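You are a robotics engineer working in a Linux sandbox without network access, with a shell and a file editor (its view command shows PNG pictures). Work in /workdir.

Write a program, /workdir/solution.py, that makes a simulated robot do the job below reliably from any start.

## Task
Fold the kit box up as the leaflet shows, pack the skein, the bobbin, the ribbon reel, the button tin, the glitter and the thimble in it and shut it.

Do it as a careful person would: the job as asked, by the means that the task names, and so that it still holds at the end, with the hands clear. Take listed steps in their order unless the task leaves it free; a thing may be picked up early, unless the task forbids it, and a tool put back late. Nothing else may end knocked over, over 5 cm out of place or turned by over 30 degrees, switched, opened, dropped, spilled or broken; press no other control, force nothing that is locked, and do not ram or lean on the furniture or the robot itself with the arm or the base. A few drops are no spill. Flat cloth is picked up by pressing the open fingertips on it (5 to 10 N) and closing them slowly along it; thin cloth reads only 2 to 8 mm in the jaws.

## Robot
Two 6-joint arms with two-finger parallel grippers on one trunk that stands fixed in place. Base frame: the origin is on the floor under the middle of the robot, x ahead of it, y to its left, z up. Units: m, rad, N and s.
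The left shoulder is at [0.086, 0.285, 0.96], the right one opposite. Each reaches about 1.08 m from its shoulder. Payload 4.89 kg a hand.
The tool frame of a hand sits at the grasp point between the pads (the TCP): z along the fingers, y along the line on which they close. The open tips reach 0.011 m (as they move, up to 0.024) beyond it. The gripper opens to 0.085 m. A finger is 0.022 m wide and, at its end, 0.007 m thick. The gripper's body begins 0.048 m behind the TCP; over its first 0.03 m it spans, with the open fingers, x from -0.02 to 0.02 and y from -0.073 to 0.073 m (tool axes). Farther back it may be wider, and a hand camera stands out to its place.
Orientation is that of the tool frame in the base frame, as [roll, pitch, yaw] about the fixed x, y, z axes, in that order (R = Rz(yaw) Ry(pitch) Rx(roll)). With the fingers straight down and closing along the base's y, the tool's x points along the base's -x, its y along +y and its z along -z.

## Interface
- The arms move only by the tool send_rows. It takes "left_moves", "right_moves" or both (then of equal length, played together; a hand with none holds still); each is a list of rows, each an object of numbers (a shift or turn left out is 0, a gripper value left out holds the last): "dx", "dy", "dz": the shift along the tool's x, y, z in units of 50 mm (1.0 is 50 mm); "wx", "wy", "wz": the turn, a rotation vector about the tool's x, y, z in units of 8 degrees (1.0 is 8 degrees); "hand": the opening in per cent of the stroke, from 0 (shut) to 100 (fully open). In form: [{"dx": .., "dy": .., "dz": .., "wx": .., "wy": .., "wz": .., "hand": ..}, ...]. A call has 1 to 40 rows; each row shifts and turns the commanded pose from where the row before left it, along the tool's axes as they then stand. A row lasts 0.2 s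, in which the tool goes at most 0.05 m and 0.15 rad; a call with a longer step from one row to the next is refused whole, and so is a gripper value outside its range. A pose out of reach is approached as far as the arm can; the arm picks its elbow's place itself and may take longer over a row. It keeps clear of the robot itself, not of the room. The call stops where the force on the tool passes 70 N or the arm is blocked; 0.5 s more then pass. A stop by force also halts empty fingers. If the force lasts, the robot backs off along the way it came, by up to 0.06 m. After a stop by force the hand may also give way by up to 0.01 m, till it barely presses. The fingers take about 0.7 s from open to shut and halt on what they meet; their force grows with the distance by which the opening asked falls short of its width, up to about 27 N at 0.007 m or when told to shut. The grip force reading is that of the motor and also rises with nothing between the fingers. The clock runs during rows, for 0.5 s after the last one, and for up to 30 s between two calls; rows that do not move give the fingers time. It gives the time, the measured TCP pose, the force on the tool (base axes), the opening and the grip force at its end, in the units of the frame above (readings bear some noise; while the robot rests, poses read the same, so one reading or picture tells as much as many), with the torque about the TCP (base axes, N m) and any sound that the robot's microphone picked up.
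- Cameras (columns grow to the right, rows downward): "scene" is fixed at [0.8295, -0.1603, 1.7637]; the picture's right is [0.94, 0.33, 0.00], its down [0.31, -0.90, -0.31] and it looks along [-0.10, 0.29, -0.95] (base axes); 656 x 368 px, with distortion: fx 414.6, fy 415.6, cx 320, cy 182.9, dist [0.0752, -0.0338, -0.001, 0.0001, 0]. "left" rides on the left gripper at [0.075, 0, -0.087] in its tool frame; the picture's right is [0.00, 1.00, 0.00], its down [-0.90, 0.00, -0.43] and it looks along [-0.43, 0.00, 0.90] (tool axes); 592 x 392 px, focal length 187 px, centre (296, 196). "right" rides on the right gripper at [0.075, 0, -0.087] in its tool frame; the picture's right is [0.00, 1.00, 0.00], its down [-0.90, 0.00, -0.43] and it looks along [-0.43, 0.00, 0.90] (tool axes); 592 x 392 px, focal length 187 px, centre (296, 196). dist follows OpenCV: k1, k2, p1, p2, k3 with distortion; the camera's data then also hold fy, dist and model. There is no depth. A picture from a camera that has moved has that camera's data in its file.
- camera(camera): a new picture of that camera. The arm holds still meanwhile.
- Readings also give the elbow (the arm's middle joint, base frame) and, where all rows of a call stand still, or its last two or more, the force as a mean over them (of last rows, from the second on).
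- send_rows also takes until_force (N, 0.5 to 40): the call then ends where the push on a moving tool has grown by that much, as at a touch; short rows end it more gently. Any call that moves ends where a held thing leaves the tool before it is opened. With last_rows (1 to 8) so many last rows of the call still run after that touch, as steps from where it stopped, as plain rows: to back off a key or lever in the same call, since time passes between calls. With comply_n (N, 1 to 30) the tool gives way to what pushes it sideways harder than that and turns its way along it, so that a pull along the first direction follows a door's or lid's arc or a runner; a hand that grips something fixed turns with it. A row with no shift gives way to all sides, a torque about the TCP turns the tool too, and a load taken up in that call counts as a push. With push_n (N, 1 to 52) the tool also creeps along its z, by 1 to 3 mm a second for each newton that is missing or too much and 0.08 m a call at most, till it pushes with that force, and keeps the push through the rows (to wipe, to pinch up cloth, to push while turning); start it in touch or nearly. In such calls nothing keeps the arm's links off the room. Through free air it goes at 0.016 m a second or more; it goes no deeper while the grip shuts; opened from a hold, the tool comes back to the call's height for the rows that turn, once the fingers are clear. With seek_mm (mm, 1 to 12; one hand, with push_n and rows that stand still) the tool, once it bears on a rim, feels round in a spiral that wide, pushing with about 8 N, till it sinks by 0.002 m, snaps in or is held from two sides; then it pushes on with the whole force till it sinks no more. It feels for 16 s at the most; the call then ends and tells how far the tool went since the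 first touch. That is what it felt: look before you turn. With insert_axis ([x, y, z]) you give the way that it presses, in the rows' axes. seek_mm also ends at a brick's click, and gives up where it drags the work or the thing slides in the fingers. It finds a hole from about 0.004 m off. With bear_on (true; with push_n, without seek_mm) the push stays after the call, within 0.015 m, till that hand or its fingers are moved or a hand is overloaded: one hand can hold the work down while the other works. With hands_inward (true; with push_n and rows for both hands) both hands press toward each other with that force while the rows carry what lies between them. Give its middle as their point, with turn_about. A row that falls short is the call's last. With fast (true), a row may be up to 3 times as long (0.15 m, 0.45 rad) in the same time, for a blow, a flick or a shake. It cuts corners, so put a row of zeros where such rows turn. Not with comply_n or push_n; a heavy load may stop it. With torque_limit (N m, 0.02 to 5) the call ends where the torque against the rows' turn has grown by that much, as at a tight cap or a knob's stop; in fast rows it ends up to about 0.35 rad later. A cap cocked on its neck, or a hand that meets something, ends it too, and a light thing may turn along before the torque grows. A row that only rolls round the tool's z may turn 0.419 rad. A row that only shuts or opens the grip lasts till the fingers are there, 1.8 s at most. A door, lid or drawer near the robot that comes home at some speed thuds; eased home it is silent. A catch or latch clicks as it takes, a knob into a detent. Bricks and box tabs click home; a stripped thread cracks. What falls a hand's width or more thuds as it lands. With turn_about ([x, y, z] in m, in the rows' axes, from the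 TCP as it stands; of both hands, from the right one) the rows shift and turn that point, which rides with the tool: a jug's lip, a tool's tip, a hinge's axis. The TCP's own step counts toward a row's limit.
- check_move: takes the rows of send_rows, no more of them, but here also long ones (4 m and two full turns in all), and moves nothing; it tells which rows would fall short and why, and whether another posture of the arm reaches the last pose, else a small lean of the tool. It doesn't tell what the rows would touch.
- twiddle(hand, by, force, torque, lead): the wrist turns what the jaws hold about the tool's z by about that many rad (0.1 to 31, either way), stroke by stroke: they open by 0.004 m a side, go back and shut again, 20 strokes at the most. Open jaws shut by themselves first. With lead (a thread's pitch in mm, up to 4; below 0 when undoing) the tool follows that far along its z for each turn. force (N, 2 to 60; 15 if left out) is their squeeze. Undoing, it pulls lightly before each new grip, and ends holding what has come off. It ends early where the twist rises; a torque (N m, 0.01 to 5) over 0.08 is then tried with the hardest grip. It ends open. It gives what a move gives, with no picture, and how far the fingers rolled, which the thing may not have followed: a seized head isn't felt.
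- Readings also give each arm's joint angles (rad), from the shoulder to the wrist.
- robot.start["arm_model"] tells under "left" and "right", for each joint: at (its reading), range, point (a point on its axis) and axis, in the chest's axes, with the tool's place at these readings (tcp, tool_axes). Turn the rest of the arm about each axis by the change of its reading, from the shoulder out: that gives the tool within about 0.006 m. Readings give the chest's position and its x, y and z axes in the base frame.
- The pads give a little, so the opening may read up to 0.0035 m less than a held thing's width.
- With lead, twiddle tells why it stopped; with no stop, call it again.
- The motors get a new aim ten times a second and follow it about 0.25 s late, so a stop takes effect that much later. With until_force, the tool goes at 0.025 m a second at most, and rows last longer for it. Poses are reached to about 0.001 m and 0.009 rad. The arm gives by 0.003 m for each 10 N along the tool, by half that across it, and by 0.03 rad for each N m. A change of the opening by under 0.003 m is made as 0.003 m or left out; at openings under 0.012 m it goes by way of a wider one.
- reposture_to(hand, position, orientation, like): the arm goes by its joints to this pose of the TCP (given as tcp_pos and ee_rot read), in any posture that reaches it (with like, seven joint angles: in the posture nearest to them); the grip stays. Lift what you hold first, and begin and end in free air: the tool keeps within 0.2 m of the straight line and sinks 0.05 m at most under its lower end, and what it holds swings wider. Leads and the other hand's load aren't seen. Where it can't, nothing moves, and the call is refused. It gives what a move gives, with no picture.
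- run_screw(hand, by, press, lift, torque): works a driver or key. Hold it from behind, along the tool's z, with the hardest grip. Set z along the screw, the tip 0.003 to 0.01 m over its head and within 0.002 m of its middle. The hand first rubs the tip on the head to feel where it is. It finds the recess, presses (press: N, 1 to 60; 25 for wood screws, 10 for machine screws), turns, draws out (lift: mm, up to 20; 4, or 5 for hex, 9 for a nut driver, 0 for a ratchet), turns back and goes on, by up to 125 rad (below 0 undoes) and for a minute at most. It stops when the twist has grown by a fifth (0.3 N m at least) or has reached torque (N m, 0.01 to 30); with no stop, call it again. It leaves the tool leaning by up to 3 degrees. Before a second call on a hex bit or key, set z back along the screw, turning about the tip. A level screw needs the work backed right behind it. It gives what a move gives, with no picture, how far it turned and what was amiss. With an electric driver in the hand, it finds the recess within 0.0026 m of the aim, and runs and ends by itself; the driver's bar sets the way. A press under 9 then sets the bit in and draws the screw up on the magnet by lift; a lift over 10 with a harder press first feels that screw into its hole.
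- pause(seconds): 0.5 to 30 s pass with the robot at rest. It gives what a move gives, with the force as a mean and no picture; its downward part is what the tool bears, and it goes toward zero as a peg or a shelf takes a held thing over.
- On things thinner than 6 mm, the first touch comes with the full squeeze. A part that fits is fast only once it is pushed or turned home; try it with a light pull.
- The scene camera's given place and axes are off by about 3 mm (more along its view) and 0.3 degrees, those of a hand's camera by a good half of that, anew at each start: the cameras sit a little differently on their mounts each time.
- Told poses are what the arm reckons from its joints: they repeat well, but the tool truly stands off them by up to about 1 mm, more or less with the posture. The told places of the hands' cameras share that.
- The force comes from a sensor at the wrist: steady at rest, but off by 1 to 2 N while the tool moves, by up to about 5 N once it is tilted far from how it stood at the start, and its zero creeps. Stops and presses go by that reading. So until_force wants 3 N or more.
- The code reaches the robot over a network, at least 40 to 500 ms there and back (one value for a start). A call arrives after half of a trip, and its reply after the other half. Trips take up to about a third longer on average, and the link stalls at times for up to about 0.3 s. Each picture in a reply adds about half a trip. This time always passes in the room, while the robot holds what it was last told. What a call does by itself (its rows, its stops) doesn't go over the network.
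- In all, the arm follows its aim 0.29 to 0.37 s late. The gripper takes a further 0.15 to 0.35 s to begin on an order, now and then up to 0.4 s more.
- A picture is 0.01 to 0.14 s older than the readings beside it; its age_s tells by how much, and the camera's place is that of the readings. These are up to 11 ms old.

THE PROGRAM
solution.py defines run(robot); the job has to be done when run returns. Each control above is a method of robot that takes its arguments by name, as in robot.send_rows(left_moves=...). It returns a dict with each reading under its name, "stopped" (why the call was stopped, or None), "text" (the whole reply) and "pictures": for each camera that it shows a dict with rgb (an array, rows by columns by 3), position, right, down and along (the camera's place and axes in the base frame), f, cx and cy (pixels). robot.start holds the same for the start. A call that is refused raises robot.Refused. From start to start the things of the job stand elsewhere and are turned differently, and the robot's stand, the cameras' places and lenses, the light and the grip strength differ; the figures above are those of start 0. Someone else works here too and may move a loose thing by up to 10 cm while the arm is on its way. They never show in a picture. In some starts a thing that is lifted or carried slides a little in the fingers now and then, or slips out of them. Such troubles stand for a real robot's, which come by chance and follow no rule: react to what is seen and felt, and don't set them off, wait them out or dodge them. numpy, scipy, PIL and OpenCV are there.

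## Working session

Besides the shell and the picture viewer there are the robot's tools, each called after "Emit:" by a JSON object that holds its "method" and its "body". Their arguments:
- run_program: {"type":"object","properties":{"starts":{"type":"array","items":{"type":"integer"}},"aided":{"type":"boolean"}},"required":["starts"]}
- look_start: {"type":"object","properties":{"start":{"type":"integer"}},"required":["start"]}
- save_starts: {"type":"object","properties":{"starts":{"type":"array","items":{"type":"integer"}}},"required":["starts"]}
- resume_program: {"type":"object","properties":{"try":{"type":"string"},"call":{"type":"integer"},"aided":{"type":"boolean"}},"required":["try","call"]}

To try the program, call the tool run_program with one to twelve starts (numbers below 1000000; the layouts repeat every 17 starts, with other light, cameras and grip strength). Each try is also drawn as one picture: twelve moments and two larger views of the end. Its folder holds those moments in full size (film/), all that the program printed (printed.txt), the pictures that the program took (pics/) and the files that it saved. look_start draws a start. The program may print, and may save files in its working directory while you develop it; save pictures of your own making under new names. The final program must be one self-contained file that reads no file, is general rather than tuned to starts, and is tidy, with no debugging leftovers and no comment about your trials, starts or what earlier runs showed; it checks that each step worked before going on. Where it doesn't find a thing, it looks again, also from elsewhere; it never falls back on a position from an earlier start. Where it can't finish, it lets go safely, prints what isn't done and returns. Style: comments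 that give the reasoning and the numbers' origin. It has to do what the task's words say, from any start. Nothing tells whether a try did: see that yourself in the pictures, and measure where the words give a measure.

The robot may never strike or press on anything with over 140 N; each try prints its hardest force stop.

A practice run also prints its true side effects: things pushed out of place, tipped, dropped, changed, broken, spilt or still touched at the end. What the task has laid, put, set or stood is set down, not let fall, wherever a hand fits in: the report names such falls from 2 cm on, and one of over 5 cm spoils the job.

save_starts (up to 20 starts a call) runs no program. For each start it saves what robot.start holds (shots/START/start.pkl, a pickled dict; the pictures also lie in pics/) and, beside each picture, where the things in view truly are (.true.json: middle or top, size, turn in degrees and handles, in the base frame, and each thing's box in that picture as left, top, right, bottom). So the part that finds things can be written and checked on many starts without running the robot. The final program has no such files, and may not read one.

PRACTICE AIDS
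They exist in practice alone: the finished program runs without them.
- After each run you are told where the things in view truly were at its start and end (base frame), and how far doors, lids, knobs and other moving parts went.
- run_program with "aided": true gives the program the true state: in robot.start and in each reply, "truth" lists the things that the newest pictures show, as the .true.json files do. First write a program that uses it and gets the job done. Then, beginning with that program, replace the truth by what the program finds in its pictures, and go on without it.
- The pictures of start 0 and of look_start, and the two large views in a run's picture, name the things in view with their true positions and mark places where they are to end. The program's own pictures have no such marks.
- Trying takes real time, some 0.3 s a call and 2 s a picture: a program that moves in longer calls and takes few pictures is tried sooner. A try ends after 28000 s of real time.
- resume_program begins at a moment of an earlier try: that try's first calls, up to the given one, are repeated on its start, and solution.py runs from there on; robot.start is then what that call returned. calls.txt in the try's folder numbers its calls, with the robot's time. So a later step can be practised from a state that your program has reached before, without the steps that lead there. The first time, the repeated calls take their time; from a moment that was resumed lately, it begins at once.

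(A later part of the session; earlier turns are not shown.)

Emit:
{"method": "run_program", "body": {"starts": [62,63,64,65,66,67,68,69], "aided": true}}

```text
start 62: the program ran to its end; ended at 2496 s after 804 calls; force stops 0; side effects: skein was let fall 5 cm into its place; picture: runs/078_start62/film.png
truly, at the start (base frame, m): kit box middle [0.549, 0.365, 0.741], turned 101.0 degrees; skein middle [0.895, 0.345, 0.756], turned 115.0 degrees; kit box inside top [0.548, 0.364, 0.743], turned 101.0 degrees; bobbin middle [0.79, 0.295, 0.753], turned -52.0 degrees; ribbon reel middle [0.892, 0.237, 0.749], turned -12.0 degrees; button tin middle [0.799, 0.21, 0.75], turned -106.0 degrees; glitter middle [0.895, 0.527, 0.752], turned 159.0 degrees; thimble middle [0.915, 0.421, 0.751], turned -44.0 degrees; leaflet middle [0.618, 0.68, 0.873], turned 0.0 degrees; kit box right side middle [0.526, 0.48, 0.741], turned to 0.0 degrees (shut 90.0, open 0.0); kit box right front ear middle [0.637, 0.502, 0.741], turned to -0.0 degrees (shut 90.0, open 0.0); kit box right back ear middle [0.417, 0.457, 0.741], turned to 0.0 degrees (shut 90.0, open 0.0); kit box front wall middle [0.66, 0.387, 0.741], turned to -0.0 degrees (shut 90.0, open 0.0); kit box back wall middle [0.439, 0.343, 0.741], turned to -0.0 degrees (shut 90.0, open 0.0); kit box right lid wing middle [0.31, 0.426, 0.741], turned to 0.0 degrees (shut 90.0, open 0.0); kit box wall top middle [0.688, 0.393, 0.741], turned to -0.0 degrees (shut 90.0, open 0.0)
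truly, at the end (base frame, m): kit box middle [0.664, 0.316, 0.741], turned 63.0 degrees; skein middle [0.741, 0.34, 0.774], turned 52.0 degrees; kit box inside top [0.663, 0.316, 0.743], turned 63.0 degrees; bobbin middle [0.79, 0.295, 0.753], turned -52.0 degrees; ribbon reel middle [0.892, 0.237, 0.749], turned -12.0 degrees; button tin middle [0.799, 0.21, 0.75], turned -106.0 degrees; glitter middle [0.895, 0.527, 0.752], turned 159.0 degrees; thimble middle [0.915, 0.421, 0.751], turned -44.0 degrees; kit box lid flap middle [0.432, 0.437, 0.877], turned to 70.7 degrees (shut 90.0, open 0.0); leaflet middle [0.618, 0.68, 0.873], turned 0.0 degrees; kit box right lid wing middle [0.535, 0.48, 0.832], turned to 90.5 degrees (shut 90.0, open 0.0); kit box lid middle [0.488, 0.407, 0.813], turned to -1.2 degrees (shut 90.0, open 0.0)
truly, parts that move: kit box right side turns from 90 (shut) to 0 (open) degrees: 0 at the start, 0 to 160.4 on the way, 89.2 at the end; kit box right front ear turns from 90 (shut) to 0 (open) degrees: -0 at the start, -76.7 to 162.1 on the way, 89.7 at the end; kit box right back ear turns from 90 (shut) to 0 (open) degrees: 0 at the start, -76.7 to 161.1 on the way, 91.6 at the end; kit box front wall turns from 90 (shut) to 0 (open) degrees: -0 at the start, -0 to 90.6 on the way, 89.4 at the end; kit box back wall turns from 90 (shut) to 0 (open) degrees: -0 at the start, -0.1 to 87.5 on the way, 33.5 at the end; kit box right lid wing turns from 90 (shut) to 0 (open) degrees: 0 at the start, 0 to 158.3 on the way, 90.5 at the end; kit box wall top turns from 90 (shut) to 0 (open) degrees: -0 at the start, -0 to 96.4 on the way, 90.2 at the end; kit box left back ear turns from 90 (shut) to 0 (open) degrees: 0 at the start, -68.2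 to 161.6 on the way, 92 at the end
FINDFAIL button tin
FINDFAIL skein
FINDFAIL skein
FINDFAIL skein
FINDFAIL skein
The skein gave trouble: the arms have no way to do it
FINDFAIL skein
The skein gave trouble: the arms have no way to do it
FINDFAIL skein
The skein gave trouble: the arms have no way to do it
FINDFAIL skein
The skein gave trouble: the arms have no way to do it
FINDFAIL skein
The skein gave trouble: the arms have no way to do it
FINDFAIL skein
The skein gave trouble: the arms have no way to do it
FINDFAIL skein
The skein gave trouble: the arms have no way to do it
FINDFAIL skein
Stopped: the skein could not be packed.
Not done: pack the skein, pack the bobbin, pack the ribbon reel, pack the button tin, pack the glitter, pack the thimble, count the contents, shut the lid.

start 63: the program ran to its end; ended at 1269 s after 590 calls; force stops 0; side effects: skein was let fall 5 cm into its place; picture: runs/078_start63/film.png
truly, at the start (base frame, m): kit box middle [0.639, 0.273, 0.741], turned 97.0 degrees; skein middle [0.944, 0.317, 0.756], turned 153.0 degrees; kit box inside top [0.637, 0.273, 0.743], turned 97.0 degrees; bobbin middle [1.065, 0.251, 0.753], turned -111.0 degrees; ribbon reel middle [1.036, 0.171, 0.749], turned 72.0 degrees; button tin middle [0.778, 0.1, 0.75], turned -179.0 degrees; glitter middle [0.946, 0.144, 0.752], turned -22.0 degrees; thimble middle [0.848, 0.173, 0.751], turned -30.0 degrees; kit box right back ear middle [0.514, 0.376, 0.741], turned to 0.0 degrees (shut 90.0, open 0.0); kit box right lid wing middle [0.405, 0.353, 0.741], turned to 0.0 degrees (shut 90.0, open 0.0); kit box right side middle [0.625, 0.389, 0.741], turned to 0.0 degrees (shut 90.0, open 0.0); kit box back wall middle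 [0.527, 0.26, 0.741], turned to -0.0 degrees (shut 90.0, open 0.0); kit box lid middle [0.421, 0.247, 0.741], turned to 0.0 degrees (shut 90.0, open 0.0); leaflet middle [0.747, 0.59, 0.873], turned 11.0 degrees; kit box left back ear middle [0.542, 0.143, 0.741], turned to 0.0 degrees (shut 90.0, open 0.0); kit box right front ear middle [0.737, 0.402, 0.741], turned to -0.0 degrees (shut 90.0, open 0.0)
truly, at the end (base frame, m): kit box middle [0.59, 0.227, 0.741], turned 88.0 degrees; skein middle [0.587, 0.259, 0.759], turned -92.0 degrees; kit box inside top [0.588, 0.227, 0.743], turned 88.0 degrees; bobbin middle [0.63, 0.21, 0.757], turned 178.0 degrees; ribbon reel middle [0.581, 0.174, 0.752], turned 86.0 degrees; button tin middle [0.771, 0.251, 0.75], turned 52.0 degrees; glitter middle [0.946, 0.144, 0.752], turned -22.0 degrees; thimble middle [0.848, 0.173, 0.751], turned -30.0 degrees; kit box wall top middle [0.673, 0.224, 0.792], turned to 92.0 degrees (shut 90.0, open 0.0); kit box front wall middle [0.676, 0.224, 0.767], turned to 89.5 degrees (shut 90.0, open 0.0); kit box inner wall middle [0.669, 0.224, 0.767], turned to 87.2 degrees (shut 90.0, open 0.0); kit box right side middle [0.592, 0.318, 0.767], turned to 89.9 degrees (shut 90.0, open 0.0); kit box left side middle [0.587, 0.135, 0.767], turned to 89.9 degrees (shut 90.0, open 0.0); kit box right back ear middle [0.508, 0.292, 0.767], turned to 89.6 degrees (shut 90.0, open 0.0); kit box left back ear middle [0.506, 0.166, 0.767], turned to 92.9 degrees (shut 90.0, open 0.0); kit box left lid wing middle [0.395, 0.145, 0.829], turned to 89.5 degrees (shut 90.0, open 0.0)
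truly, parts that move: kit box right back ear turns from 90 (shut) to 0 (open) degrees: 0 at the start, -74.8 to 161.8 on the way, 89.6 at the end; kit box right lid wing turns from 90 (shut) to 0 (open) degrees: 0 at the start, 0 to 158.6 on the way, 89.4 at the end; kit box right side turns from 90 (shut) to 0 (open) degrees: 0 at the start, 0 to 159.8 on the way, 89.9 at the end; kit box back wall turns from 90 (shut) to 0 (open) degrees: -0 at the start, -0.2 to 87.3 on the way, 32 at the end; kit box lid turns from 90 (shut) to 0 (open) degrees: 0 at the start, -1 to 1.8 on the way, -1 at the end; kit box left back ear turns from 90 (shut) to 0 (open) degrees: 0 at the start, -74.5 to 162.5 on the way, 92.9 at the end; kit box right front ear turns from 90 (shut) to 0 (open) degrees: -0 at the start, -74.9 to 161.6 on the way, 89.6 at the end; kit box left side turns from 90 (shut) to 0 (open) degrees: 0 at the start, 0 to 159.7 on the way, 89.9 at the end
The button tin gave trouble: the arms have no way to do it
The button tin gave trouble: the arms have no way to do it
The button tin gave trouble: the arms have no way to do it
FINDFAIL button tin
The button tin gave trouble: it met something on the way down
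The button tin gave trouble: it met something on the way down
The button tin gave trouble: it met something on the way down
The button tin gave trouble: it met something on the way down
The button tin gave trouble: it met something on the way down
The button tin gave trouble: it met something on the way down
Stopped: the button tin could not be packed.
Not done: pack the button tin, pack the glitter, pack the thimble, count the contents, shut the lid.

start 64: the program ran to its end; ended at 1038 s after 486 calls; force stops 0; side effects: kit skein was dropped, not set down; kit bobbin was dropped, not set down; kit glitter was dropped, not set down; kit thimble was dropped, not set down; skein was let fall 6 cm into its place; bobbin was let fall 7 cm into its place; picture: runs/078_start64/film.png
truly, at the start (base frame, m): kit box middle [0.631, -0.158, 0.741], turned 12.0 degrees; skein middle [1.062, -0.368, 0.756], turned 163.0 degrees; kit box inside top [0.631, -0.157, 0.743], turned 12.0 degrees; bobbin middle [0.964, -0.472, 0.753], turned 48.0 degrees; ribbon reel middle [0.89, -0.294, 0.749], turned -4.0 degrees; button tin middle [0.827, -0.422, 0.75], turned -144.0 degrees; glitter middle [0.931, -0.394, 0.752], turned 66.0 degrees; thimble middle [0.855, -0.537, 0.751], turned 63.0 degrees; kit box lid middle [0.586, 0.056, 0.741], turned to 0.0 degrees (shut 90.0, open 0.0); kit box back wall middle [0.608, -0.049, 0.741], turned to -0.0 degrees (shut 90.0, open 0.0); kit box right lid wing middle [0.689, 0.082, 0.741], turned to 0.0 degrees (shut 90.0, open 0.0); kit box right back ear middle [0.722, -0.025, 0.741], turned to 0.0 degrees (shut 90.0, open 0.0); kit box left lid wing middle [0.48, 0.037, 0.741], turned to 0.0 degrees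 (shut 90.0, open 0.0); kit box left back ear middle [0.494, -0.073, 0.741], turned to 0.0 degrees (shut 90.0, open 0.0); kit box lid flap middle [0.564, 0.156, 0.741], turned to 0.0 degrees (shut 90.0, open 0.0); kit box right side middle [0.746, -0.134, 0.741], turned to 0.0 degrees (shut 90.0, open 0.0)
truly, at the end (base frame, m): kit box inside top [0.62, -0.076, 0.743], turned 79.0 degrees; kit box wall top middle [0.703, -0.092, 0.792], turned to 92.6 degrees (shut 90.0, open 0.0); kit box lid middle [0.614, -0.075, 0.791], turned to 93.4 degrees (shut 90.0, open 0.0); kit box inner wall middle [0.7, -0.091, 0.767], turned to 86.6 degrees (shut 90.0, open 0.0); kit box front wall middle [0.707, -0.093, 0.767], turned to 89.5 degrees (shut 90.0, open 0.0); kit box right lid wing middle [0.633, 0.01, 0.771], turned to 90.1 degrees (shut 90.0, open 0.0); kit box right side middle [0.638, 0.013, 0.767], turned to 90.1 degrees (shut 90.0, open 0.0); kit box left lid wing middle [0.601, -0.16, 0.771], turned to 92.5 degrees (shut 90.0, open 0.0); kit box left side middle [0.604, -0.167, 0.767], turned to 90.0 degrees (shut 90.0, open 0.0); kit box back wall middle [0.535, -0.06, 0.767], turned to 87.7 degrees (shut 90.0, open 0.0); leaflet middle [0.988, -0.034, 0.873], turned -49.0 degrees
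truly, parts that move: kit box lid turns from 90 (shut) to 0 (open) degrees: 0 at the start, -0.5 to 93.4 on the way, 93.4 at the end; kit box back wall turns from 90 (shut) to 0 (open) degrees: -0 at the start, -0.1 to 90.5 on the way, 87.7 at the end; kit box right lid wing turns from 90 (shut) to 0 (open) degrees: 0 at the start, 0 to 157.6 on the way, 90.1 at the end; kit box right back ear turns from 90 (shut) to 0 (open) degrees: 0 at the start, -74.8 to 162.1 on the way, 90.7 at the end; kit box left lid wing turns from 90 (shut) to 0 (open) degrees: 0 at the start, 0 to 158.8 on the way, 92.5 at the end; kit box left back ear turns from 90 (shut) to 0 (open) degrees: 0 at the start, -70.7 to 160.6 on the way, 90.8 at the end; kit box lid flap turns from 90 (shut) to 0 (open) degrees: 0 at the start, 0 to 122.6 on the way, 86.3 at the end; kit box right side turns from 90 (shut) to 0 (open) degrees: 0 at the start, 0 to 159.8 on the way, 90.1 at the end
The glitter gave trouble: the arms have no way to do it
The glitter gave trouble: the arms have no way to do it
The glitter gave trouble: the arms have no way to do it
The glitter gave trouble: the arms have no way to do it
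The glitter gave trouble: the arms have no way to do it
The glitter gave trouble: the arms have no way to do it
The glitter gave trouble: the arms have no way to do it
The glitter gave trouble: the arms have no way to do it
The glitter gave trouble: the arms have no way to do it
The box is folded, packed and shut.

start 65: the program ran to its end; ended at 1286 s after 580 calls; force stops 0; side effects: kit skein was dropped, not set down; skein was let fall 8 cm into its place; glitter was let fall 5 cm into its place; picture: runs/078_start65/film.png
truly, at the start (base frame, m): kit box middle [0.65, 0.323, 0.741], turned 85.0 degrees; skein middle [0.996, 0.185, 0.756], turned 154.0 degrees; kit box inside top [0.649, 0.323, 0.743], turned 85.0 degrees; bobbin middle [0.906, 0.214, 0.753], turned 67.0 degrees; ribbon reel middle [0.813, 0.187, 0.749], turned -46.0 degrees; button tin middle [0.955, 0.419, 0.75], turned 135.0 degrees; glitter middle [0.963, 0.277, 0.752], turned -27.0 degrees; thimble middle [0.877, 0.165, 0.751], turned 134.0 degrees; leaflet middle [0.613, 0.632, 0.873], turned -11.0 degrees; kit box right back ear middle [0.548, 0.449, 0.741], turned to 0.0 degrees (shut 90.0, open 0.0); kit box right side middle [0.659, 0.44, 0.741], turned to 0.0 degrees (shut 90.0, open 0.0); kit box right lid wing middle [0.437, 0.447, 0.741], turned to 0.0 degrees (shut 90.0, open 0.0); kit box back wall middle [0.538, 0.332, 0.741], turned to -0.0 degrees (shut 90.0, open 0.0); kit box lid middle [0.432, 0.34, 0.741], turned to 0.0 degrees (shut 90.0, open 0.0); kit box right front ear middle [0.772, 0.431, 0.741], turned to -0.0 degrees (shut 90.0, open 0.0); kit box left back ear middle [0.53, 0.215, 0.741], turned to 0.0 degrees (shut 90.0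, open 0.0)
truly, at the end (base frame, m): kit box inside top [0.632, 0.242, 0.743], turned 59.0 degrees; kit box wall top middle [0.705, 0.198, 0.792], turned to 91.8 degrees (shut 90.0, open 0.0); kit box lid middle [0.628, 0.245, 0.79], turned to 94.3 degrees (shut 90.0, open 0.0); kit box inner wall middle [0.702, 0.2, 0.767], turned to 87.4 degrees (shut 90.0, open 0.0); kit box front wall middle [0.708, 0.197, 0.767], turned to 89.4 degrees (shut 90.0, open 0.0); kit box right lid wing middle [0.675, 0.318, 0.77], turned to 90.7 degrees (shut 90.0, open 0.0); kit box right side middle [0.681, 0.32, 0.767], turned to 89.9 degrees (shut 90.0, open 0.0); kit box left lid wing middle [0.585, 0.169, 0.77], turned to 90.1 degrees (shut 90.0, open 0.0); kit box left side middle [0.586, 0.163, 0.767], turned to 89.9 degrees (shut 90.0, open 0.0); kit box back wall middle [0.559, 0.286, 0.767], turned to 87.8 degrees (shut 90.0, open 0.0); leaflet middle [0.613, 0.632, 0.873], turned -11.0 degrees
truly, parts that move: kit box right back ear turns from 90 (shut) to 0 (open) degrees: 0 at the start, -75.9 to 160 on the way, 90.7 at the end; kit box right side turns from 90 (shut) to 0 (open) degrees: 0 at the start, 0 to 160.2 on the way, 89.9 at the end; kit box right lid wing turns from 90 (shut) to 0 (open) degrees: 0 at the start, 0 to 159.5 on the way, 90.7 at the end; kit box back wall turns from 90 (shut) to 0 (open) degrees: -0 at the start, -0.1 to 90.5 on the way, 87.8 at the end; kit box lid turns from 90 (shut) to 0 (open) degrees: 0 at the start, -1.1 to 94.3 on the way, 94.3 at the end; kit box right front ear turns from 90 (shut) to 0 (open) degrees: -0 at the start, -75.9 to 160.1 on the way, 89.6 at the end; kit box left back ear turns from 90 (shut) to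 0 (open) degrees: 0 at the start, -72.5 to 160 on the way, 90.7 at the end; kit box front wall turns from 90 (shut) to 0 (open) degrees: -0 at the start, -0.1 to 90.6 on the way, 89.4 at the end
The box is folded, packed and shut.

start 66: the program ran to its end; ended at 6307 s after 2194 calls; force stops 2, the hardest at 84 N; side effects: kit reel was dropped, not set down; ribbon reel was let fall 6 cm into its place; picture: runs/078_start66/film.png
truly, at the start (base frame, m): kit box middle [0.655, 0.314, 0.741], turned 97.0 degrees; skein middle [0.968, 0.383, 0.756], turned -89.0 degrees; kit box inside top [0.653, 0.313, 0.743], turned 97.0 degrees; bobbin middle [0.866, 0.207, 0.753], turned 50.0 degrees; ribbon reel middle [0.9, 0.395, 0.749], turned -80.0 degrees; button tin middle [1.01, 0.157, 0.75], turned -26.0 degrees; glitter middle [0.871, 0.084, 0.752], turned 115.0 degrees; thimble middle [0.995, 0.098, 0.751], turned -123.0 degrees; kit box right back ear middle [0.531, 0.417, 0.741], turned to 0.0 degrees (shut 90.0, open 0.0); kit box right side middle [0.642, 0.43, 0.741], turned to 0.0 degrees (shut 90.0, open 0.0); kit box right lid wing middle [0.422, 0.394, 0.741], turned to 0.0 degrees (shut 90.0, open 0.0); kit box back wall middle [0.544, 0.301, 0.741], turned to -0.0 degrees (shut 90.0, open 0.0); kit box lid middle [0.437, 0.289, 0.741], turned to 0.0 degrees (shut 90.0, open 0.0); kit box right front ear middle [0.754, 0.443, 0.741], turned to -0.0 degrees (shut 90.0, open 0.0); leaflet middle [0.789, 0.584, 0.873], turned 5.0 degrees; kit box left back ear middle [0.557, 0.185, 0.741], turned to 0.0 degrees (shut 90.0, open 0.0)
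truly, at the end (base frame, m): kit box middle [0.623, 0.259, 0.741], turned 148.0 degrees; skein middle [0.596, 0.28, 0.759], turned -43.0 degrees; kit box inside top [0.622, 0.258, 0.743], turned 148.0 degrees; bobbin middle [0.618, 0.319, 0.756], turned 9.0 degrees; ribbon reel middle [0.662, 0.271, 0.766], turned -88.0 degrees; glitter middle [0.714, 0.278, 0.759], turned 148.0 degrees; thimble middle [0.555, 0.246, 0.754], turned 130.0 degrees; kit box left lid wing middle [0.658, 0.147, 0.858], turned to 84.1 degrees (shut 90.0, open 0.0); kit box right lid wing middle [0.507, 0.242, 0.858], turned to 84.1 degrees (shut 90.0, open 0.0); kit box lid flap middle [0.593, 0.21, 0.952], turned to 34.9 degrees (shut 90.0, open 0.0); kit box left side middle [0.701, 0.21, 0.767], turned to 88.9 degrees (shut 90.0, open 0.0); kit box lid middle [0.572, 0.178, 0.86], turned to 54.1 degrees (shut 90.0, open 0.0); kit box wall top middle [0.668, 0.33, 0.793], turned to 85.6 degrees (shut 90.0, open 0.0); kit box right back ear middle [0.526, 0.224, 0.768], turned to 92.2 degrees (shut 90.0, open 0.0); kit box inner wall middle [0.666, 0.326, 0.768], turned to 93.5 degrees (shut 90.0, open 0.0); kit box front wall middle [0.67, 0.332, 0.767], turned to 89.4 degrees (shut 90.0, open 0.0)
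truly, parts that move: kit box right back ear turns from 90 (shut) to 0 (open) degrees: 0 at the start, -74.6 to 160.9 on the way, 92.2 at the end; kit box right side turns from 90 (shut) to 0 (open) degrees: 0 at the start, 0 to 159.8 on the way, 88.9 at the end; kit box right lid wing turns from 90 (shut) to 0 (open) degrees: 0 at the start, 0 to 159 on the way, 84.1 at the end; kit box back wall turns from 90 (shut) to 0 (open) degrees: -0 at the start, -0.2 to 90.5 on the way, 51.6 at the end; kit box lid turns from 90 (shut) to 0 (open) degrees: 0 at the start, -0.6 to 88.5 on the way, 54.1 at the end; kit box right front ear turns from 90 (shut) to 0 (open) degrees: -0 at the start, -74.7 to 161.3 on the way, 89.6 at the end; kit box left back ear turns from 90 (shut) to 0 (open) degrees: 0 at the start, -71.2 to 161.8 on the way, 92.5 at the end; kit box lid flap turns from 90 (shut) to 0 (open) degrees: 0 at the start, 0 to 122.1 on the way, 34.9 at the end
FAIL glitter
The glitter gave trouble: the arms have no way to do it
FINDFAIL glitter
The glitter gave trouble: the arms have no way to do it
FINDFAIL glitter
The glitter gave trouble: the arms have no way to do it
FINDFAIL glitter
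The glitter gave trouble: the arms have no way to do it
FINDFAIL glitter
The glitter gave trouble: the arms have no way to do it
FINDFAIL glitter
The glitter gave trouble: the arms have no way to do it
FINDFAIL glitter
The glitter gave trouble: the arms have no way to do it
FINDFAIL glitter
The lid gave trouble: stopped in row 3 (right hand): the force on the tool passed its limit at 84 N (the readings are from after the stop)
The lid stands 75 degrees open
FINDFAIL ribbon reel
FINDFAIL button tin
FINDFAIL glitter
The glitter gave trouble: the arms have no way to do it
FINDFAIL glitter
The glitter gave trouble: the arms have no way to do it
FINDFAIL glitter
The glitter gave trouble: the arms have no way to do it
FINDFAIL glitter
The glitter gave trouble: the arms have no way to do it
FINDFAIL glitter
The glitter gave trouble: the arms have no way to do it
FINDFAIL glitter
The glitter gave trouble: the arms have no way to do it
FINDFAIL glitter
The glitter gave trouble: the arms have no way to do it
FINDFAIL glitter
The glitter gave trouble: the arms have no way to do it
FINDFAIL glitter
The glitter gave trouble: the arms have no way to do it
FINDFAIL glitter
The glitter gave trouble: the arms have no way to do it
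FINDFAIL glitter
The lid gave trouble: stopped in row 4 (right hand): the force on the tool passed its limit at 82 N (the readings are from after the stop)
The lid stands 73 degrees open
FINDFAIL ribbon reel
FINDFAIL button tin
FINDFAIL glitter
The glitter gave trouble: the arms have no way to do it
FINDFAIL glitter
The glitter gave trouble: the arms have no way to do it
FINDFAIL glitter
The glitter gave trouble: the arms have no way to do it
FINDFAIL glitter
The glitter gave trouble: the arms have no way to do it
FINDFAIL glitter
The glitter gave trouble: the arms have no way to do it
FINDFAIL glitter
The glitter gave trouble: the arms have no way to do it
FINDFAIL glitter
The glitter gave trouble: the arms have no way to do it
FINDFAIL glitter
The glitter gave trouble: the arms have no way to do it
FINDFAIL glitter
The glitter gave trouble: the arms have no way to do it
FINDFAIL glitter
The glitter gave trouble: the arms have no way to do it
FINDFAIL glitter
Stopped: the lid could not be shut.
Not done: shut the lid.

start 67: the program ran to its end; ended at 981 s after 518 calls; force stops 0; side effects: kit bobbin was dropped, not set down; kit glitter was dropped, not set down; bobbin was let fall 7 cm into its place; glitter was let fall 8 cm into its place; picture: runs/078_start67/film.png
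truly, at the start (base frame, m): kit box middle [0.617, 0.22, 0.741], turned 117.0 degrees; skein middle [0.99, 0.381, 0.756], turned 103.0 degrees; kit box inside top [0.615, 0.219, 0.743], turned 117.0 degrees; bobbin middle [0.831, 0.401, 0.753], turned 69.0 degrees; ribbon reel middle [1.043, 0.114, 0.749], turned 134.0 degrees; button tin middle [0.893, 0.241, 0.75], turned -65.0 degrees; glitter middle [0.905, 0.427, 0.752], turned -152.0 degrees; thimble middle [0.836, 0.118, 0.751], turned -77.0 degrees; kit box left back ear middle [0.571, 0.065, 0.741], turned to 0.0 degrees (shut 90.0, open 0.0); kit box left lid wing middle [0.468, 0.023, 0.741], turned to 0.0 degrees (shut 90.0, open 0.0); kit box left side middle [0.671, 0.116, 0.741], turned to 0.0 degrees (shut 90.0, open 0.0); leaflet middle [0.645, 0.545, 0.873], turned -1.0 degrees; kit box back wall middle [0.517, 0.168, 0.741], turned to -0.0 degrees (shut 90.0, open 0.0); kit box lid middle [0.422, 0.119, 0.741], turned to -0.0 degrees (shut 90.0, open 0.0); kit box left front ear middle [0.77, 0.168, 0.741], turned to -0.0 degrees (shut 90.0, open 0.0); kit box right side middle [0.563, 0.324, 0.741], turned to 0.0 degrees (shut 90.0, open 0.0)
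truly, at the end (base frame, m): kit box lid middle [0.634, 0.228, 0.801], turned to 86.8 degrees (shut 90.0, open 0.0); kit box wall top middle [0.715, 0.27, 0.792], turned to 91.8 degrees (shut 90.0, open 0.0); kit box lid flap middle [0.707, 0.266, 0.789], turned to 90.9 degrees (shut 90.0, open 0.0); kit box right lid wing middle [0.598, 0.307, 0.782], turned to 90.2 degrees (shut 90.0, open 0.0); kit box front wall middle [0.718, 0.272, 0.767], turned to 89.4 degrees (shut 90.0, open 0.0); kit box right side middle [0.598, 0.313, 0.767], turned to 89.9 degrees (shut 90.0, open 0.0); kit box left lid wing middle [0.678, 0.154, 0.782], turned to 91.4 degrees (shut 90.0, open 0.0); kit box left side middle [0.683, 0.15, 0.767], turned to 89.9 degrees (shut 90.0, open 0.0); kit box back wall middle [0.563, 0.191, 0.767], turned to 87.0 degrees (shut 90.0, open 0.0); leaflet middle [0.645, 0.545, 0.873], turned -1.0 degrees
truly, parts that move: kit box left back ear turns from 90 (shut) to 0 (open) degrees: 0 at the start, -75.1 to 158.3 on the way, 89.4 at the end; kit box left lid wing turns from 90 (shut) to 0 (open) degrees: 0 at the start, 0 to 157.6 on the way, 91.4 at the end; kit box left side turns from 90 (shut) to 0 (open) degrees: 0 at the start, 0 to 159.9 on the way, 89.9 at the end; kit box back wall turns from 90 (shut) to 0 (open) degrees: -0 at the start, -0.1 to 90.5 on the way, 87 at the end; kit box lid turns from 90 (shut) to 0 (open) degrees: -0 at the start, -0.6 to 86.9 on the way, 86.8 at the end; kit box left front ear turns from 90 (shut) to 0 (open) degrees: -0 at the start, -75.2 to 162.7 on the way, 89.6 at the end; kit box right side turns from 90 (shut) to 0 (open) degrees: 0 at the start, 0 to 159.1 on the way, 89.9 at the end; kit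 box right front ear turns from 90 (shut) to 0 (open) degrees: -0 at the start, -72.5 to 159.6 on the way, 89.6 at the end
The glitter gave trouble: the arms have no way to do it
The glitter gave trouble: the arms have no way to do it
The glitter gave trouble: the arms have no way to do it
The glitter gave trouble: the arms have no way to do it
The glitter gave trouble: the arms have no way to do it
The glitter gave trouble: the arms have no way to do it
The glitter gave trouble: the arms have no way to do it
The glitter gave trouble: the arms have no way to do it
The glitter gave trouble: the arms have no way to do it
The box is folded, packed and shut.

start 68: the program ran to its end; ended at 951 s after 498 calls; force stops 0; side effects: kit bobbin was dropped, not set down; kit glitter was dropped, not set down; kit thimble was dropped, not set down; bobbin was let fall 6 cm into its place; glitter was let fall 5 cm into its place; thimble was let fall 6 cm into its place; picture: runs/078_start68/film.png
truly, at the start (base frame, m): kit box middle [0.626, 0.231, 0.741], turned 103.0 degrees; skein middle [1.079, 0.239, 0.756], turned -86.0 degrees; kit box inside top [0.625, 0.231, 0.743], turned 103.0 degrees; bobbin middle [0.88, 0.362, 0.753], turned 143.0 degrees; ribbon reel middle [1.035, 0.065, 0.749], turned 67.0 degrees; button tin middle [0.951, 0.15, 0.75], turned -91.0 degrees; glitter middle [0.825, 0.07, 0.752], turned -24.0 degrees; thimble middle [1.004, 0.141, 0.751], turned 42.0 degrees; leaflet middle [0.735, 0.502, 0.873], turned 2.0 degrees; kit box right side middle [0.6, 0.345, 0.741], turned to 0.0 degrees (shut 90.0, open 0.0); kit box right front ear middle [0.71, 0.371, 0.741], turned to -0.0 degrees (shut 90.0, open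 0.0); kit box front wall middle [0.736, 0.257, 0.741], turned to -0.0 degrees (shut 90.0, open 0.0); kit box wall top middle [0.764, 0.263, 0.741], turned to -0.0 degrees (shut 90.0, open 0.0); kit box right back ear middle [0.491, 0.32, 0.741], turned to 0.0 degrees (shut 90.0, open 0.0); kit box inner wall middle [0.791, 0.269, 0.741], turned to -0.0 degrees (shut 90.0, open 0.0); kit box back wall middle [0.517, 0.206, 0.741], turned to -0.0 degrees (shut 90.0, open 0.0)
truly, at the end (base frame, m): kit box inside top [0.596, 0.099, 0.743], turned 87.0 degrees; kit box wall top middle [0.681, 0.096, 0.792], turned to 92.6 degrees (shut 90.0, open 0.0); kit box lid middle [0.591, 0.1, 0.791], turned to 93.5 degrees (shut 90.0, open 0.0); kit box inner wall middle [0.677, 0.096, 0.767], turned to 86.6 degrees (shut 90.0, open 0.0); kit box front wall middle [0.685, 0.095, 0.767], turned to 89.5 degrees (shut 90.0, open 0.0); kit box right lid wing middle [0.598, 0.186, 0.771], turned to 91.0 degrees (shut 90.0, open 0.0); kit box right side middle [0.602, 0.191, 0.767], turned to 89.9 degrees (shut 90.0, open 0.0); kit box left lid wing middle [0.59, 0.013, 0.771], turned to 90.1 degrees (shut 90.0, open 0.0); kit box left side middle [0.594, 0.008, 0.767], turned to 89.9 degrees (shut 90.0, open 0.0); kit box back wall middle [0.51, 0.103, 0.767], turned to 87.8 degrees (shut 90.0, open 0.0); leaflet middle [0.735, 0.502, 0.873], turned 2.0 degrees
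truly, parts that move: kit box right side turns from 90 (shut) to 0 (open) degrees: 0 at the start, 0 to 160.1 on the way, 89.9 at the end; kit box right front ear turns from 90 (shut) to 0 (open) degrees: -0 at the start, -75.7 to 160.9 on the way, 89.6 at the end; kit box front wall turns from 90 (shut) to 0 (open) degrees: -0 at the start, -0.1 to 90.6 on the way, 89.5 at the end; kit box wall top turns from 90 (shut) to 0 (open) degrees: -0 at the start, -0 to 96.5 on the way, 92.6 at the end; kit box right back ear turns from 90 (shut) to 0 (open) degrees: 0 at the start, -75.6 to 161.4 on the way, 91.6 at the end; kit box inner wall turns from 90 (shut) to 0 (open) degrees: -0 at the start, -0 to 108.7 on the way, 86.6 at the end; kit box back wall turns from 90 (shut) to 0 (open) degrees: -0 at the start, -0.1 to 90.5 on the way, 87.8 at the end; kit box left side turns from 90 (shut) to 0 (open) degrees: 0 at the start, 0 to 159.4 on the way, 89.9 at the end
The left wing is 81 degrees short
The skein gave trouble: a finger met something on the way down
The box is folded, packed and shut.

start 69: the program ran to its end; ended at 969 s after 535 calls; force stops 0; side effects: glitter was let fall 5 cm into its place; picture: runs/078_start69/film.png
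truly, at the start (base frame, m): kit box middle [0.568, 0.358, 0.741], turned 86.0 degrees; skein middle [0.978, 0.419, 0.756], turned -134.0 degrees; kit box inside top [0.566, 0.359, 0.743], turned 86.0 degrees; bobbin middle [1.035, 0.231, 0.753], turned 42.0 degrees; ribbon reel middle [0.863, 0.223, 0.749], turned 67.0 degrees; button tin middle [0.846, 0.441, 0.75], turned -95.0 degrees; glitter middle [0.884, 0.356, 0.752], turned 25.0 degrees; thimble middle [0.828, 0.34, 0.751], turned -145.0 degrees; leaflet middle [0.673, 0.725, 0.873], turned 2.0 degrees; kit box right side middle [0.575, 0.475, 0.741], turned to 0.0 degrees (shut 90.0, open 0.0); kit box right back ear middle [0.463, 0.482, 0.741], turned to 0.0 degrees (shut 90.0, open 0.0); kit box right front ear middle [0.687, 0.468, 0.741], turned to -0.0 degrees (shut 90.0, open 0.0); kit box left side middle [0.561, 0.241, 0.741], turned to 0.0 degrees (shut 90.0, open 0.0); kit box left front ear middle [0.673, 0.235, 0.741], turned to -0.0 degrees (shut 90.0, open 0.0); kit box right lid wing middle [0.352, 0.479, 0.741], turned to 0.0 degrees (shut 90.0, open 0.0); kit box back wall middle [0.456, 0.365, 0.741], turned to -0.0 degrees (shut 90.0, open 0.0)
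truly, at the end (base frame, m): kit box inside top [0.524, 0.302, 0.743], turned 142.0 degrees; kit box wall top middle [0.577, 0.369, 0.792], turned to 92.2 degrees (shut 90.0, open 0.0); kit box lid middle [0.521, 0.298, 0.792], turned to 92.5 degrees (shut 90.0, open 0.0); kit box inner wall middle [0.574, 0.366, 0.767], turned to 87.0 degrees (shut 90.0, open 0.0); kit box front wall middle [0.579, 0.372, 0.767], turned to 89.4 degrees (shut 90.0, open 0.0); kit box right lid wing middle [0.455, 0.354, 0.772], turned to 91.4 degrees (shut 90.0, open 0.0); kit box right side middle [0.453, 0.36, 0.767], turned to 89.5 degrees (shut 90.0, open 0.0); kit box left lid wing middle [0.591, 0.247, 0.772], turned to 89.6 degrees (shut 90.0, open 0.0); kit box left side middle [0.597, 0.247, 0.767], turned to 90.0 degrees (shut 90.0, open 0.0); kit box back wall middle [0.471, 0.235, 0.767], turned to 87.7 degrees (shut 90.0, open 0.0); leaflet middle [0.673, 0.725, 0.873], turned 2.0 degrees
truly, parts that move: kit box right side turns from 90 (shut) to 0 (open) degrees: 0 at the start, 0 to 159.7 on the way, 89.5 at the end; kit box right back ear turns from 90 (shut) to 0 (open) degrees: 0 at the start, -74.4 to 161.8 on the way, 91.1 at the end; kit box right front ear turns from 90 (shut) to 0 (open) degrees: -0 at the start, -74.4 to 160.7 on the way, 89.6 at the end; kit box left side turns from 90 (shut) to 0 (open) degrees: 0 at the start, 0 to 159 on the way, 90 at the end; kit box left front ear turns from 90 (shut) to 0 (open) degrees: -0 at the start, -72.1 to 161.8 on the way, 89.6 at the end; kit box right lid wing turns from 90 (shut) to 0 (open) degrees: 0 at the start, 0 to 158 on the way, 91.4 at the end; kit box back wall turns from 90 (shut) to 0 (open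) degrees: -0 at the start, -0.2 to 90.5 on the way, 87.7 at the end; kit box front wall turns from 90 (shut) to 0 (open) degrees: -0 at the start, -0 to 90.6 on the way, 89.4 at the end
The button tin gave trouble: the left jaws hold nothing
The thimble gave trouble: the arms have no way to do it
The thimble gave trouble: the arms have no way to do it
The thimble gave trouble: the arms have no way to do it
The thimble gave trouble: the arms have no way to do it
The thimble gave trouble: the arms have no way to do it
The thimble gave trouble: the arms have no way to do it
The thimble gave trouble: the arms have no way to do it
The thimble gave trouble: the arms have no way to do it
The thimble gave trouble: the arms have no way to do it
The box is folded, packed and shut.
```

```bash
cd /workdir; wc -l src/*.py; ls runs | tail -12; grep -n "=====\|PRINT\|TRUE\|found\|FINDFAIL" runs/078_start62/log.txt | head -80
```

```text
   145 src/a_head.py
   105 src/b_box.py
   116 src/c_arm.py
   407 src/d_hands.py
   368 src/e_see.py
    79 src/f_room.py
   207 src/g_things.py
   186 src/h_plan.py
   159 src/i_look.py
   292 src/j_fold.py
   181 src/k_steps.py
   242 src/l_pack.py
    73 src/l_shut.py
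   219 src/m_job.py
  2779 total
074_start62
075_start51
076_start51
077_start51
078_start62
078_start63
078_start64
078_start65
078_start66
078_start67
078_start68
078_start69
5:    TRUE skein [895. 345. 756.] inbox [334.3 -85.6  15.3] yaw 115.0 tilt 0
6:    TRUE bobbin [790. 295. 753.] inbox [ 221.6 -113.9   12.3] yaw -52.0 tilt 0
7:    TRUE ribbon reel [892. 237. 749.] inbox [ 310.2 -190.9    8.3] yaw -12.0 tilt 0
8:    TRUE button tin [799. 210. 750.] inbox [ 213.7 -199.     9.3] yaw -106.0 tilt 0
9:    TRUE glitter [895. 527. 752.] inbox [370.1  92.9  11.3] yaw 159.0 tilt 0
10:    TRUE thimble [915. 421. 751.] inbox [368.9 -15.   10.3] yaw -44.0 tilt 0
186:    found ribbon reel [892.  236.7] tip 0 yaw 0 inbox [ 309.9 -193.4]  err 0
204:===== FINDFAIL button tin {'name': 'button tin', 'centre': [0.799, 0.21, 0.75], 'size': [0.042, 0.042, 0.021], 'yaw': -106.0, 'tilt': 0, 'foot_top_z': [0.74, 0.761]}
207:===== find the blank and the six things call 85
241:===== fold the right side call 108
242:===== make room for the left side call 108
272:===== fold the left side call 129
306:===== fold the right front ear call 146
333:===== fold the left front ear call 163
361:===== fold the right back ear call 178
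386:===== fold the left back ear call 194
438:===== fold the front wall call 233
456:===== make room for the right wing call 244
487:===== fold the right wing call 266
518:===== fold the left wing call 288
548:===== fold the flap call 309
580:===== fold the back wall call 330
604:===== dropped skein tilt 10
605:PRINT The skein gave trouble: dropped
612:    TRUE skein [725. 326. 777.] inbox [57.1 59.1 37.4] yaw 53.0 tilt 52
718:===== FINDFAIL skein {'name': 'skein', 'centre': [0.725, 0.326, 0.777], 'size': [0.081, 0.035, 0.032], 'yaw': 53.0, 'tilt': 52, 'foot_top_z': [0.734, 0.821]}
778:    found skein [725. 326.] tip 90 yaw 53 inbox [57.1 59.1]  err 0
793:    TRUE skein [736. 331. 775.] inbox [64.3 68.8 35.4] yaw 50.0 tilt 45
890:===== FINDFAIL skein {'name': 'skein', 'centre': [0.736, 0.331, 0.775], 'size': [0.081, 0.035, 0.032], 'yaw': 50.0, 'tilt': 45, 'foot_top_z': [0.735, 0.816]}
936:===== FINDFAIL skein {'name': 'skein', 'centre': [0.736, 0.331, 0.775], 'size': [0.081, 0.035, 0.032], 'yaw': 50.0, 'tilt': 45, 'foot_top_z': [0.735, 0.816]}
951:    TRUE skein [741. 340. 774.] inbox [64.2 79.1 34.4] yaw 52.0 tilt 40
1057:===== FINDFAIL skein {'name': 'skein', 'centre': [0.741, 0.34, 0.774], 'size': [0.081, 0.035, 0.032], 'yaw': 52.0, 'tilt': 40, 'foot_top_z': [0.735, 0.812]}
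1058:PRINT The skein gave trouble: the arms have no way to do it
1155:===== FINDFAIL skein {'name': 'skein', 'centre': [0.741, 0.34, 0.774], 'size': [0.081, 0.035, 0.032], 'yaw': 52.0, 'tilt': 40, 'foot_top_z': [0.735, 0.812]}
1156:PRINT The skein gave trouble: the arms have no way to do it
1256:===== FINDFAIL skein {'name': 'skein', 'centre': [0.741, 0.34, 0.774], 'size': [0.081, 0.035, 0.032], 'yaw': 52.0, 'tilt': 40, 'foot_top_z': [0.735, 0.812]}
1257:PRINT The skein gave trouble: the arms have no way to do it
1350:===== FINDFAIL skein {'name': 'skein', 'centre': [0.741, 0.34, 0.774], 'size': [0.081, 0.035, 0.032], 'yaw': 52.0, 'tilt': 40, 'foot_top_z': [0.735, 0.812]}
1351:PRINT The skein gave trouble: the arms have no way to do it
1444:===== FINDFAIL skein {'name': 'skein', 'centre': [0.741, 0.34, 0.774], 'size': [0.081, 0.035, 0.032], 'yaw': 52.0, 'tilt': 40, 'foot_top_z': [0.735, 0.812]}
1445:PRINT The skein gave trouble: the arms have no way to do it
1541:===== FINDFAIL skein {'name': 'skein', 'centre': [0.741, 0.34, 0.774], 'size': [0.081, 0.035, 0.032], 'yaw': 52.0, 'tilt': 40, 'foot_top_z': [0.735, 0.812]}
1542:PRINT The skein gave trouble: the arms have no way to do it
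1638:===== FINDFAIL skein {'name': 'skein', 'centre': [0.741, 0.34, 0.774], 'size': [0.081, 0.035, 0.032], 'yaw': 52.0, 'tilt': 40, 'foot_top_z': [0.735, 0.812]}
1639:PRINT The skein gave trouble: the arms have no way to do it
1738:===== FINDFAIL skein {'name': 'skein', 'centre': [0.741, 0.34, 0.774], 'size': [0.081, 0.035, 0.032], 'yaw': 52.0, 'tilt': 40, 'foot_top_z': [0.735, 0.812]}
1747:PRINT Stopped: the skein could not be packed.
1748:PRINT Not done: pack the skein, pack the bobbin, pack the ribbon reel, pack the button tin, pack the glitter, pack the thimble, count the contents, shut the lid.
```

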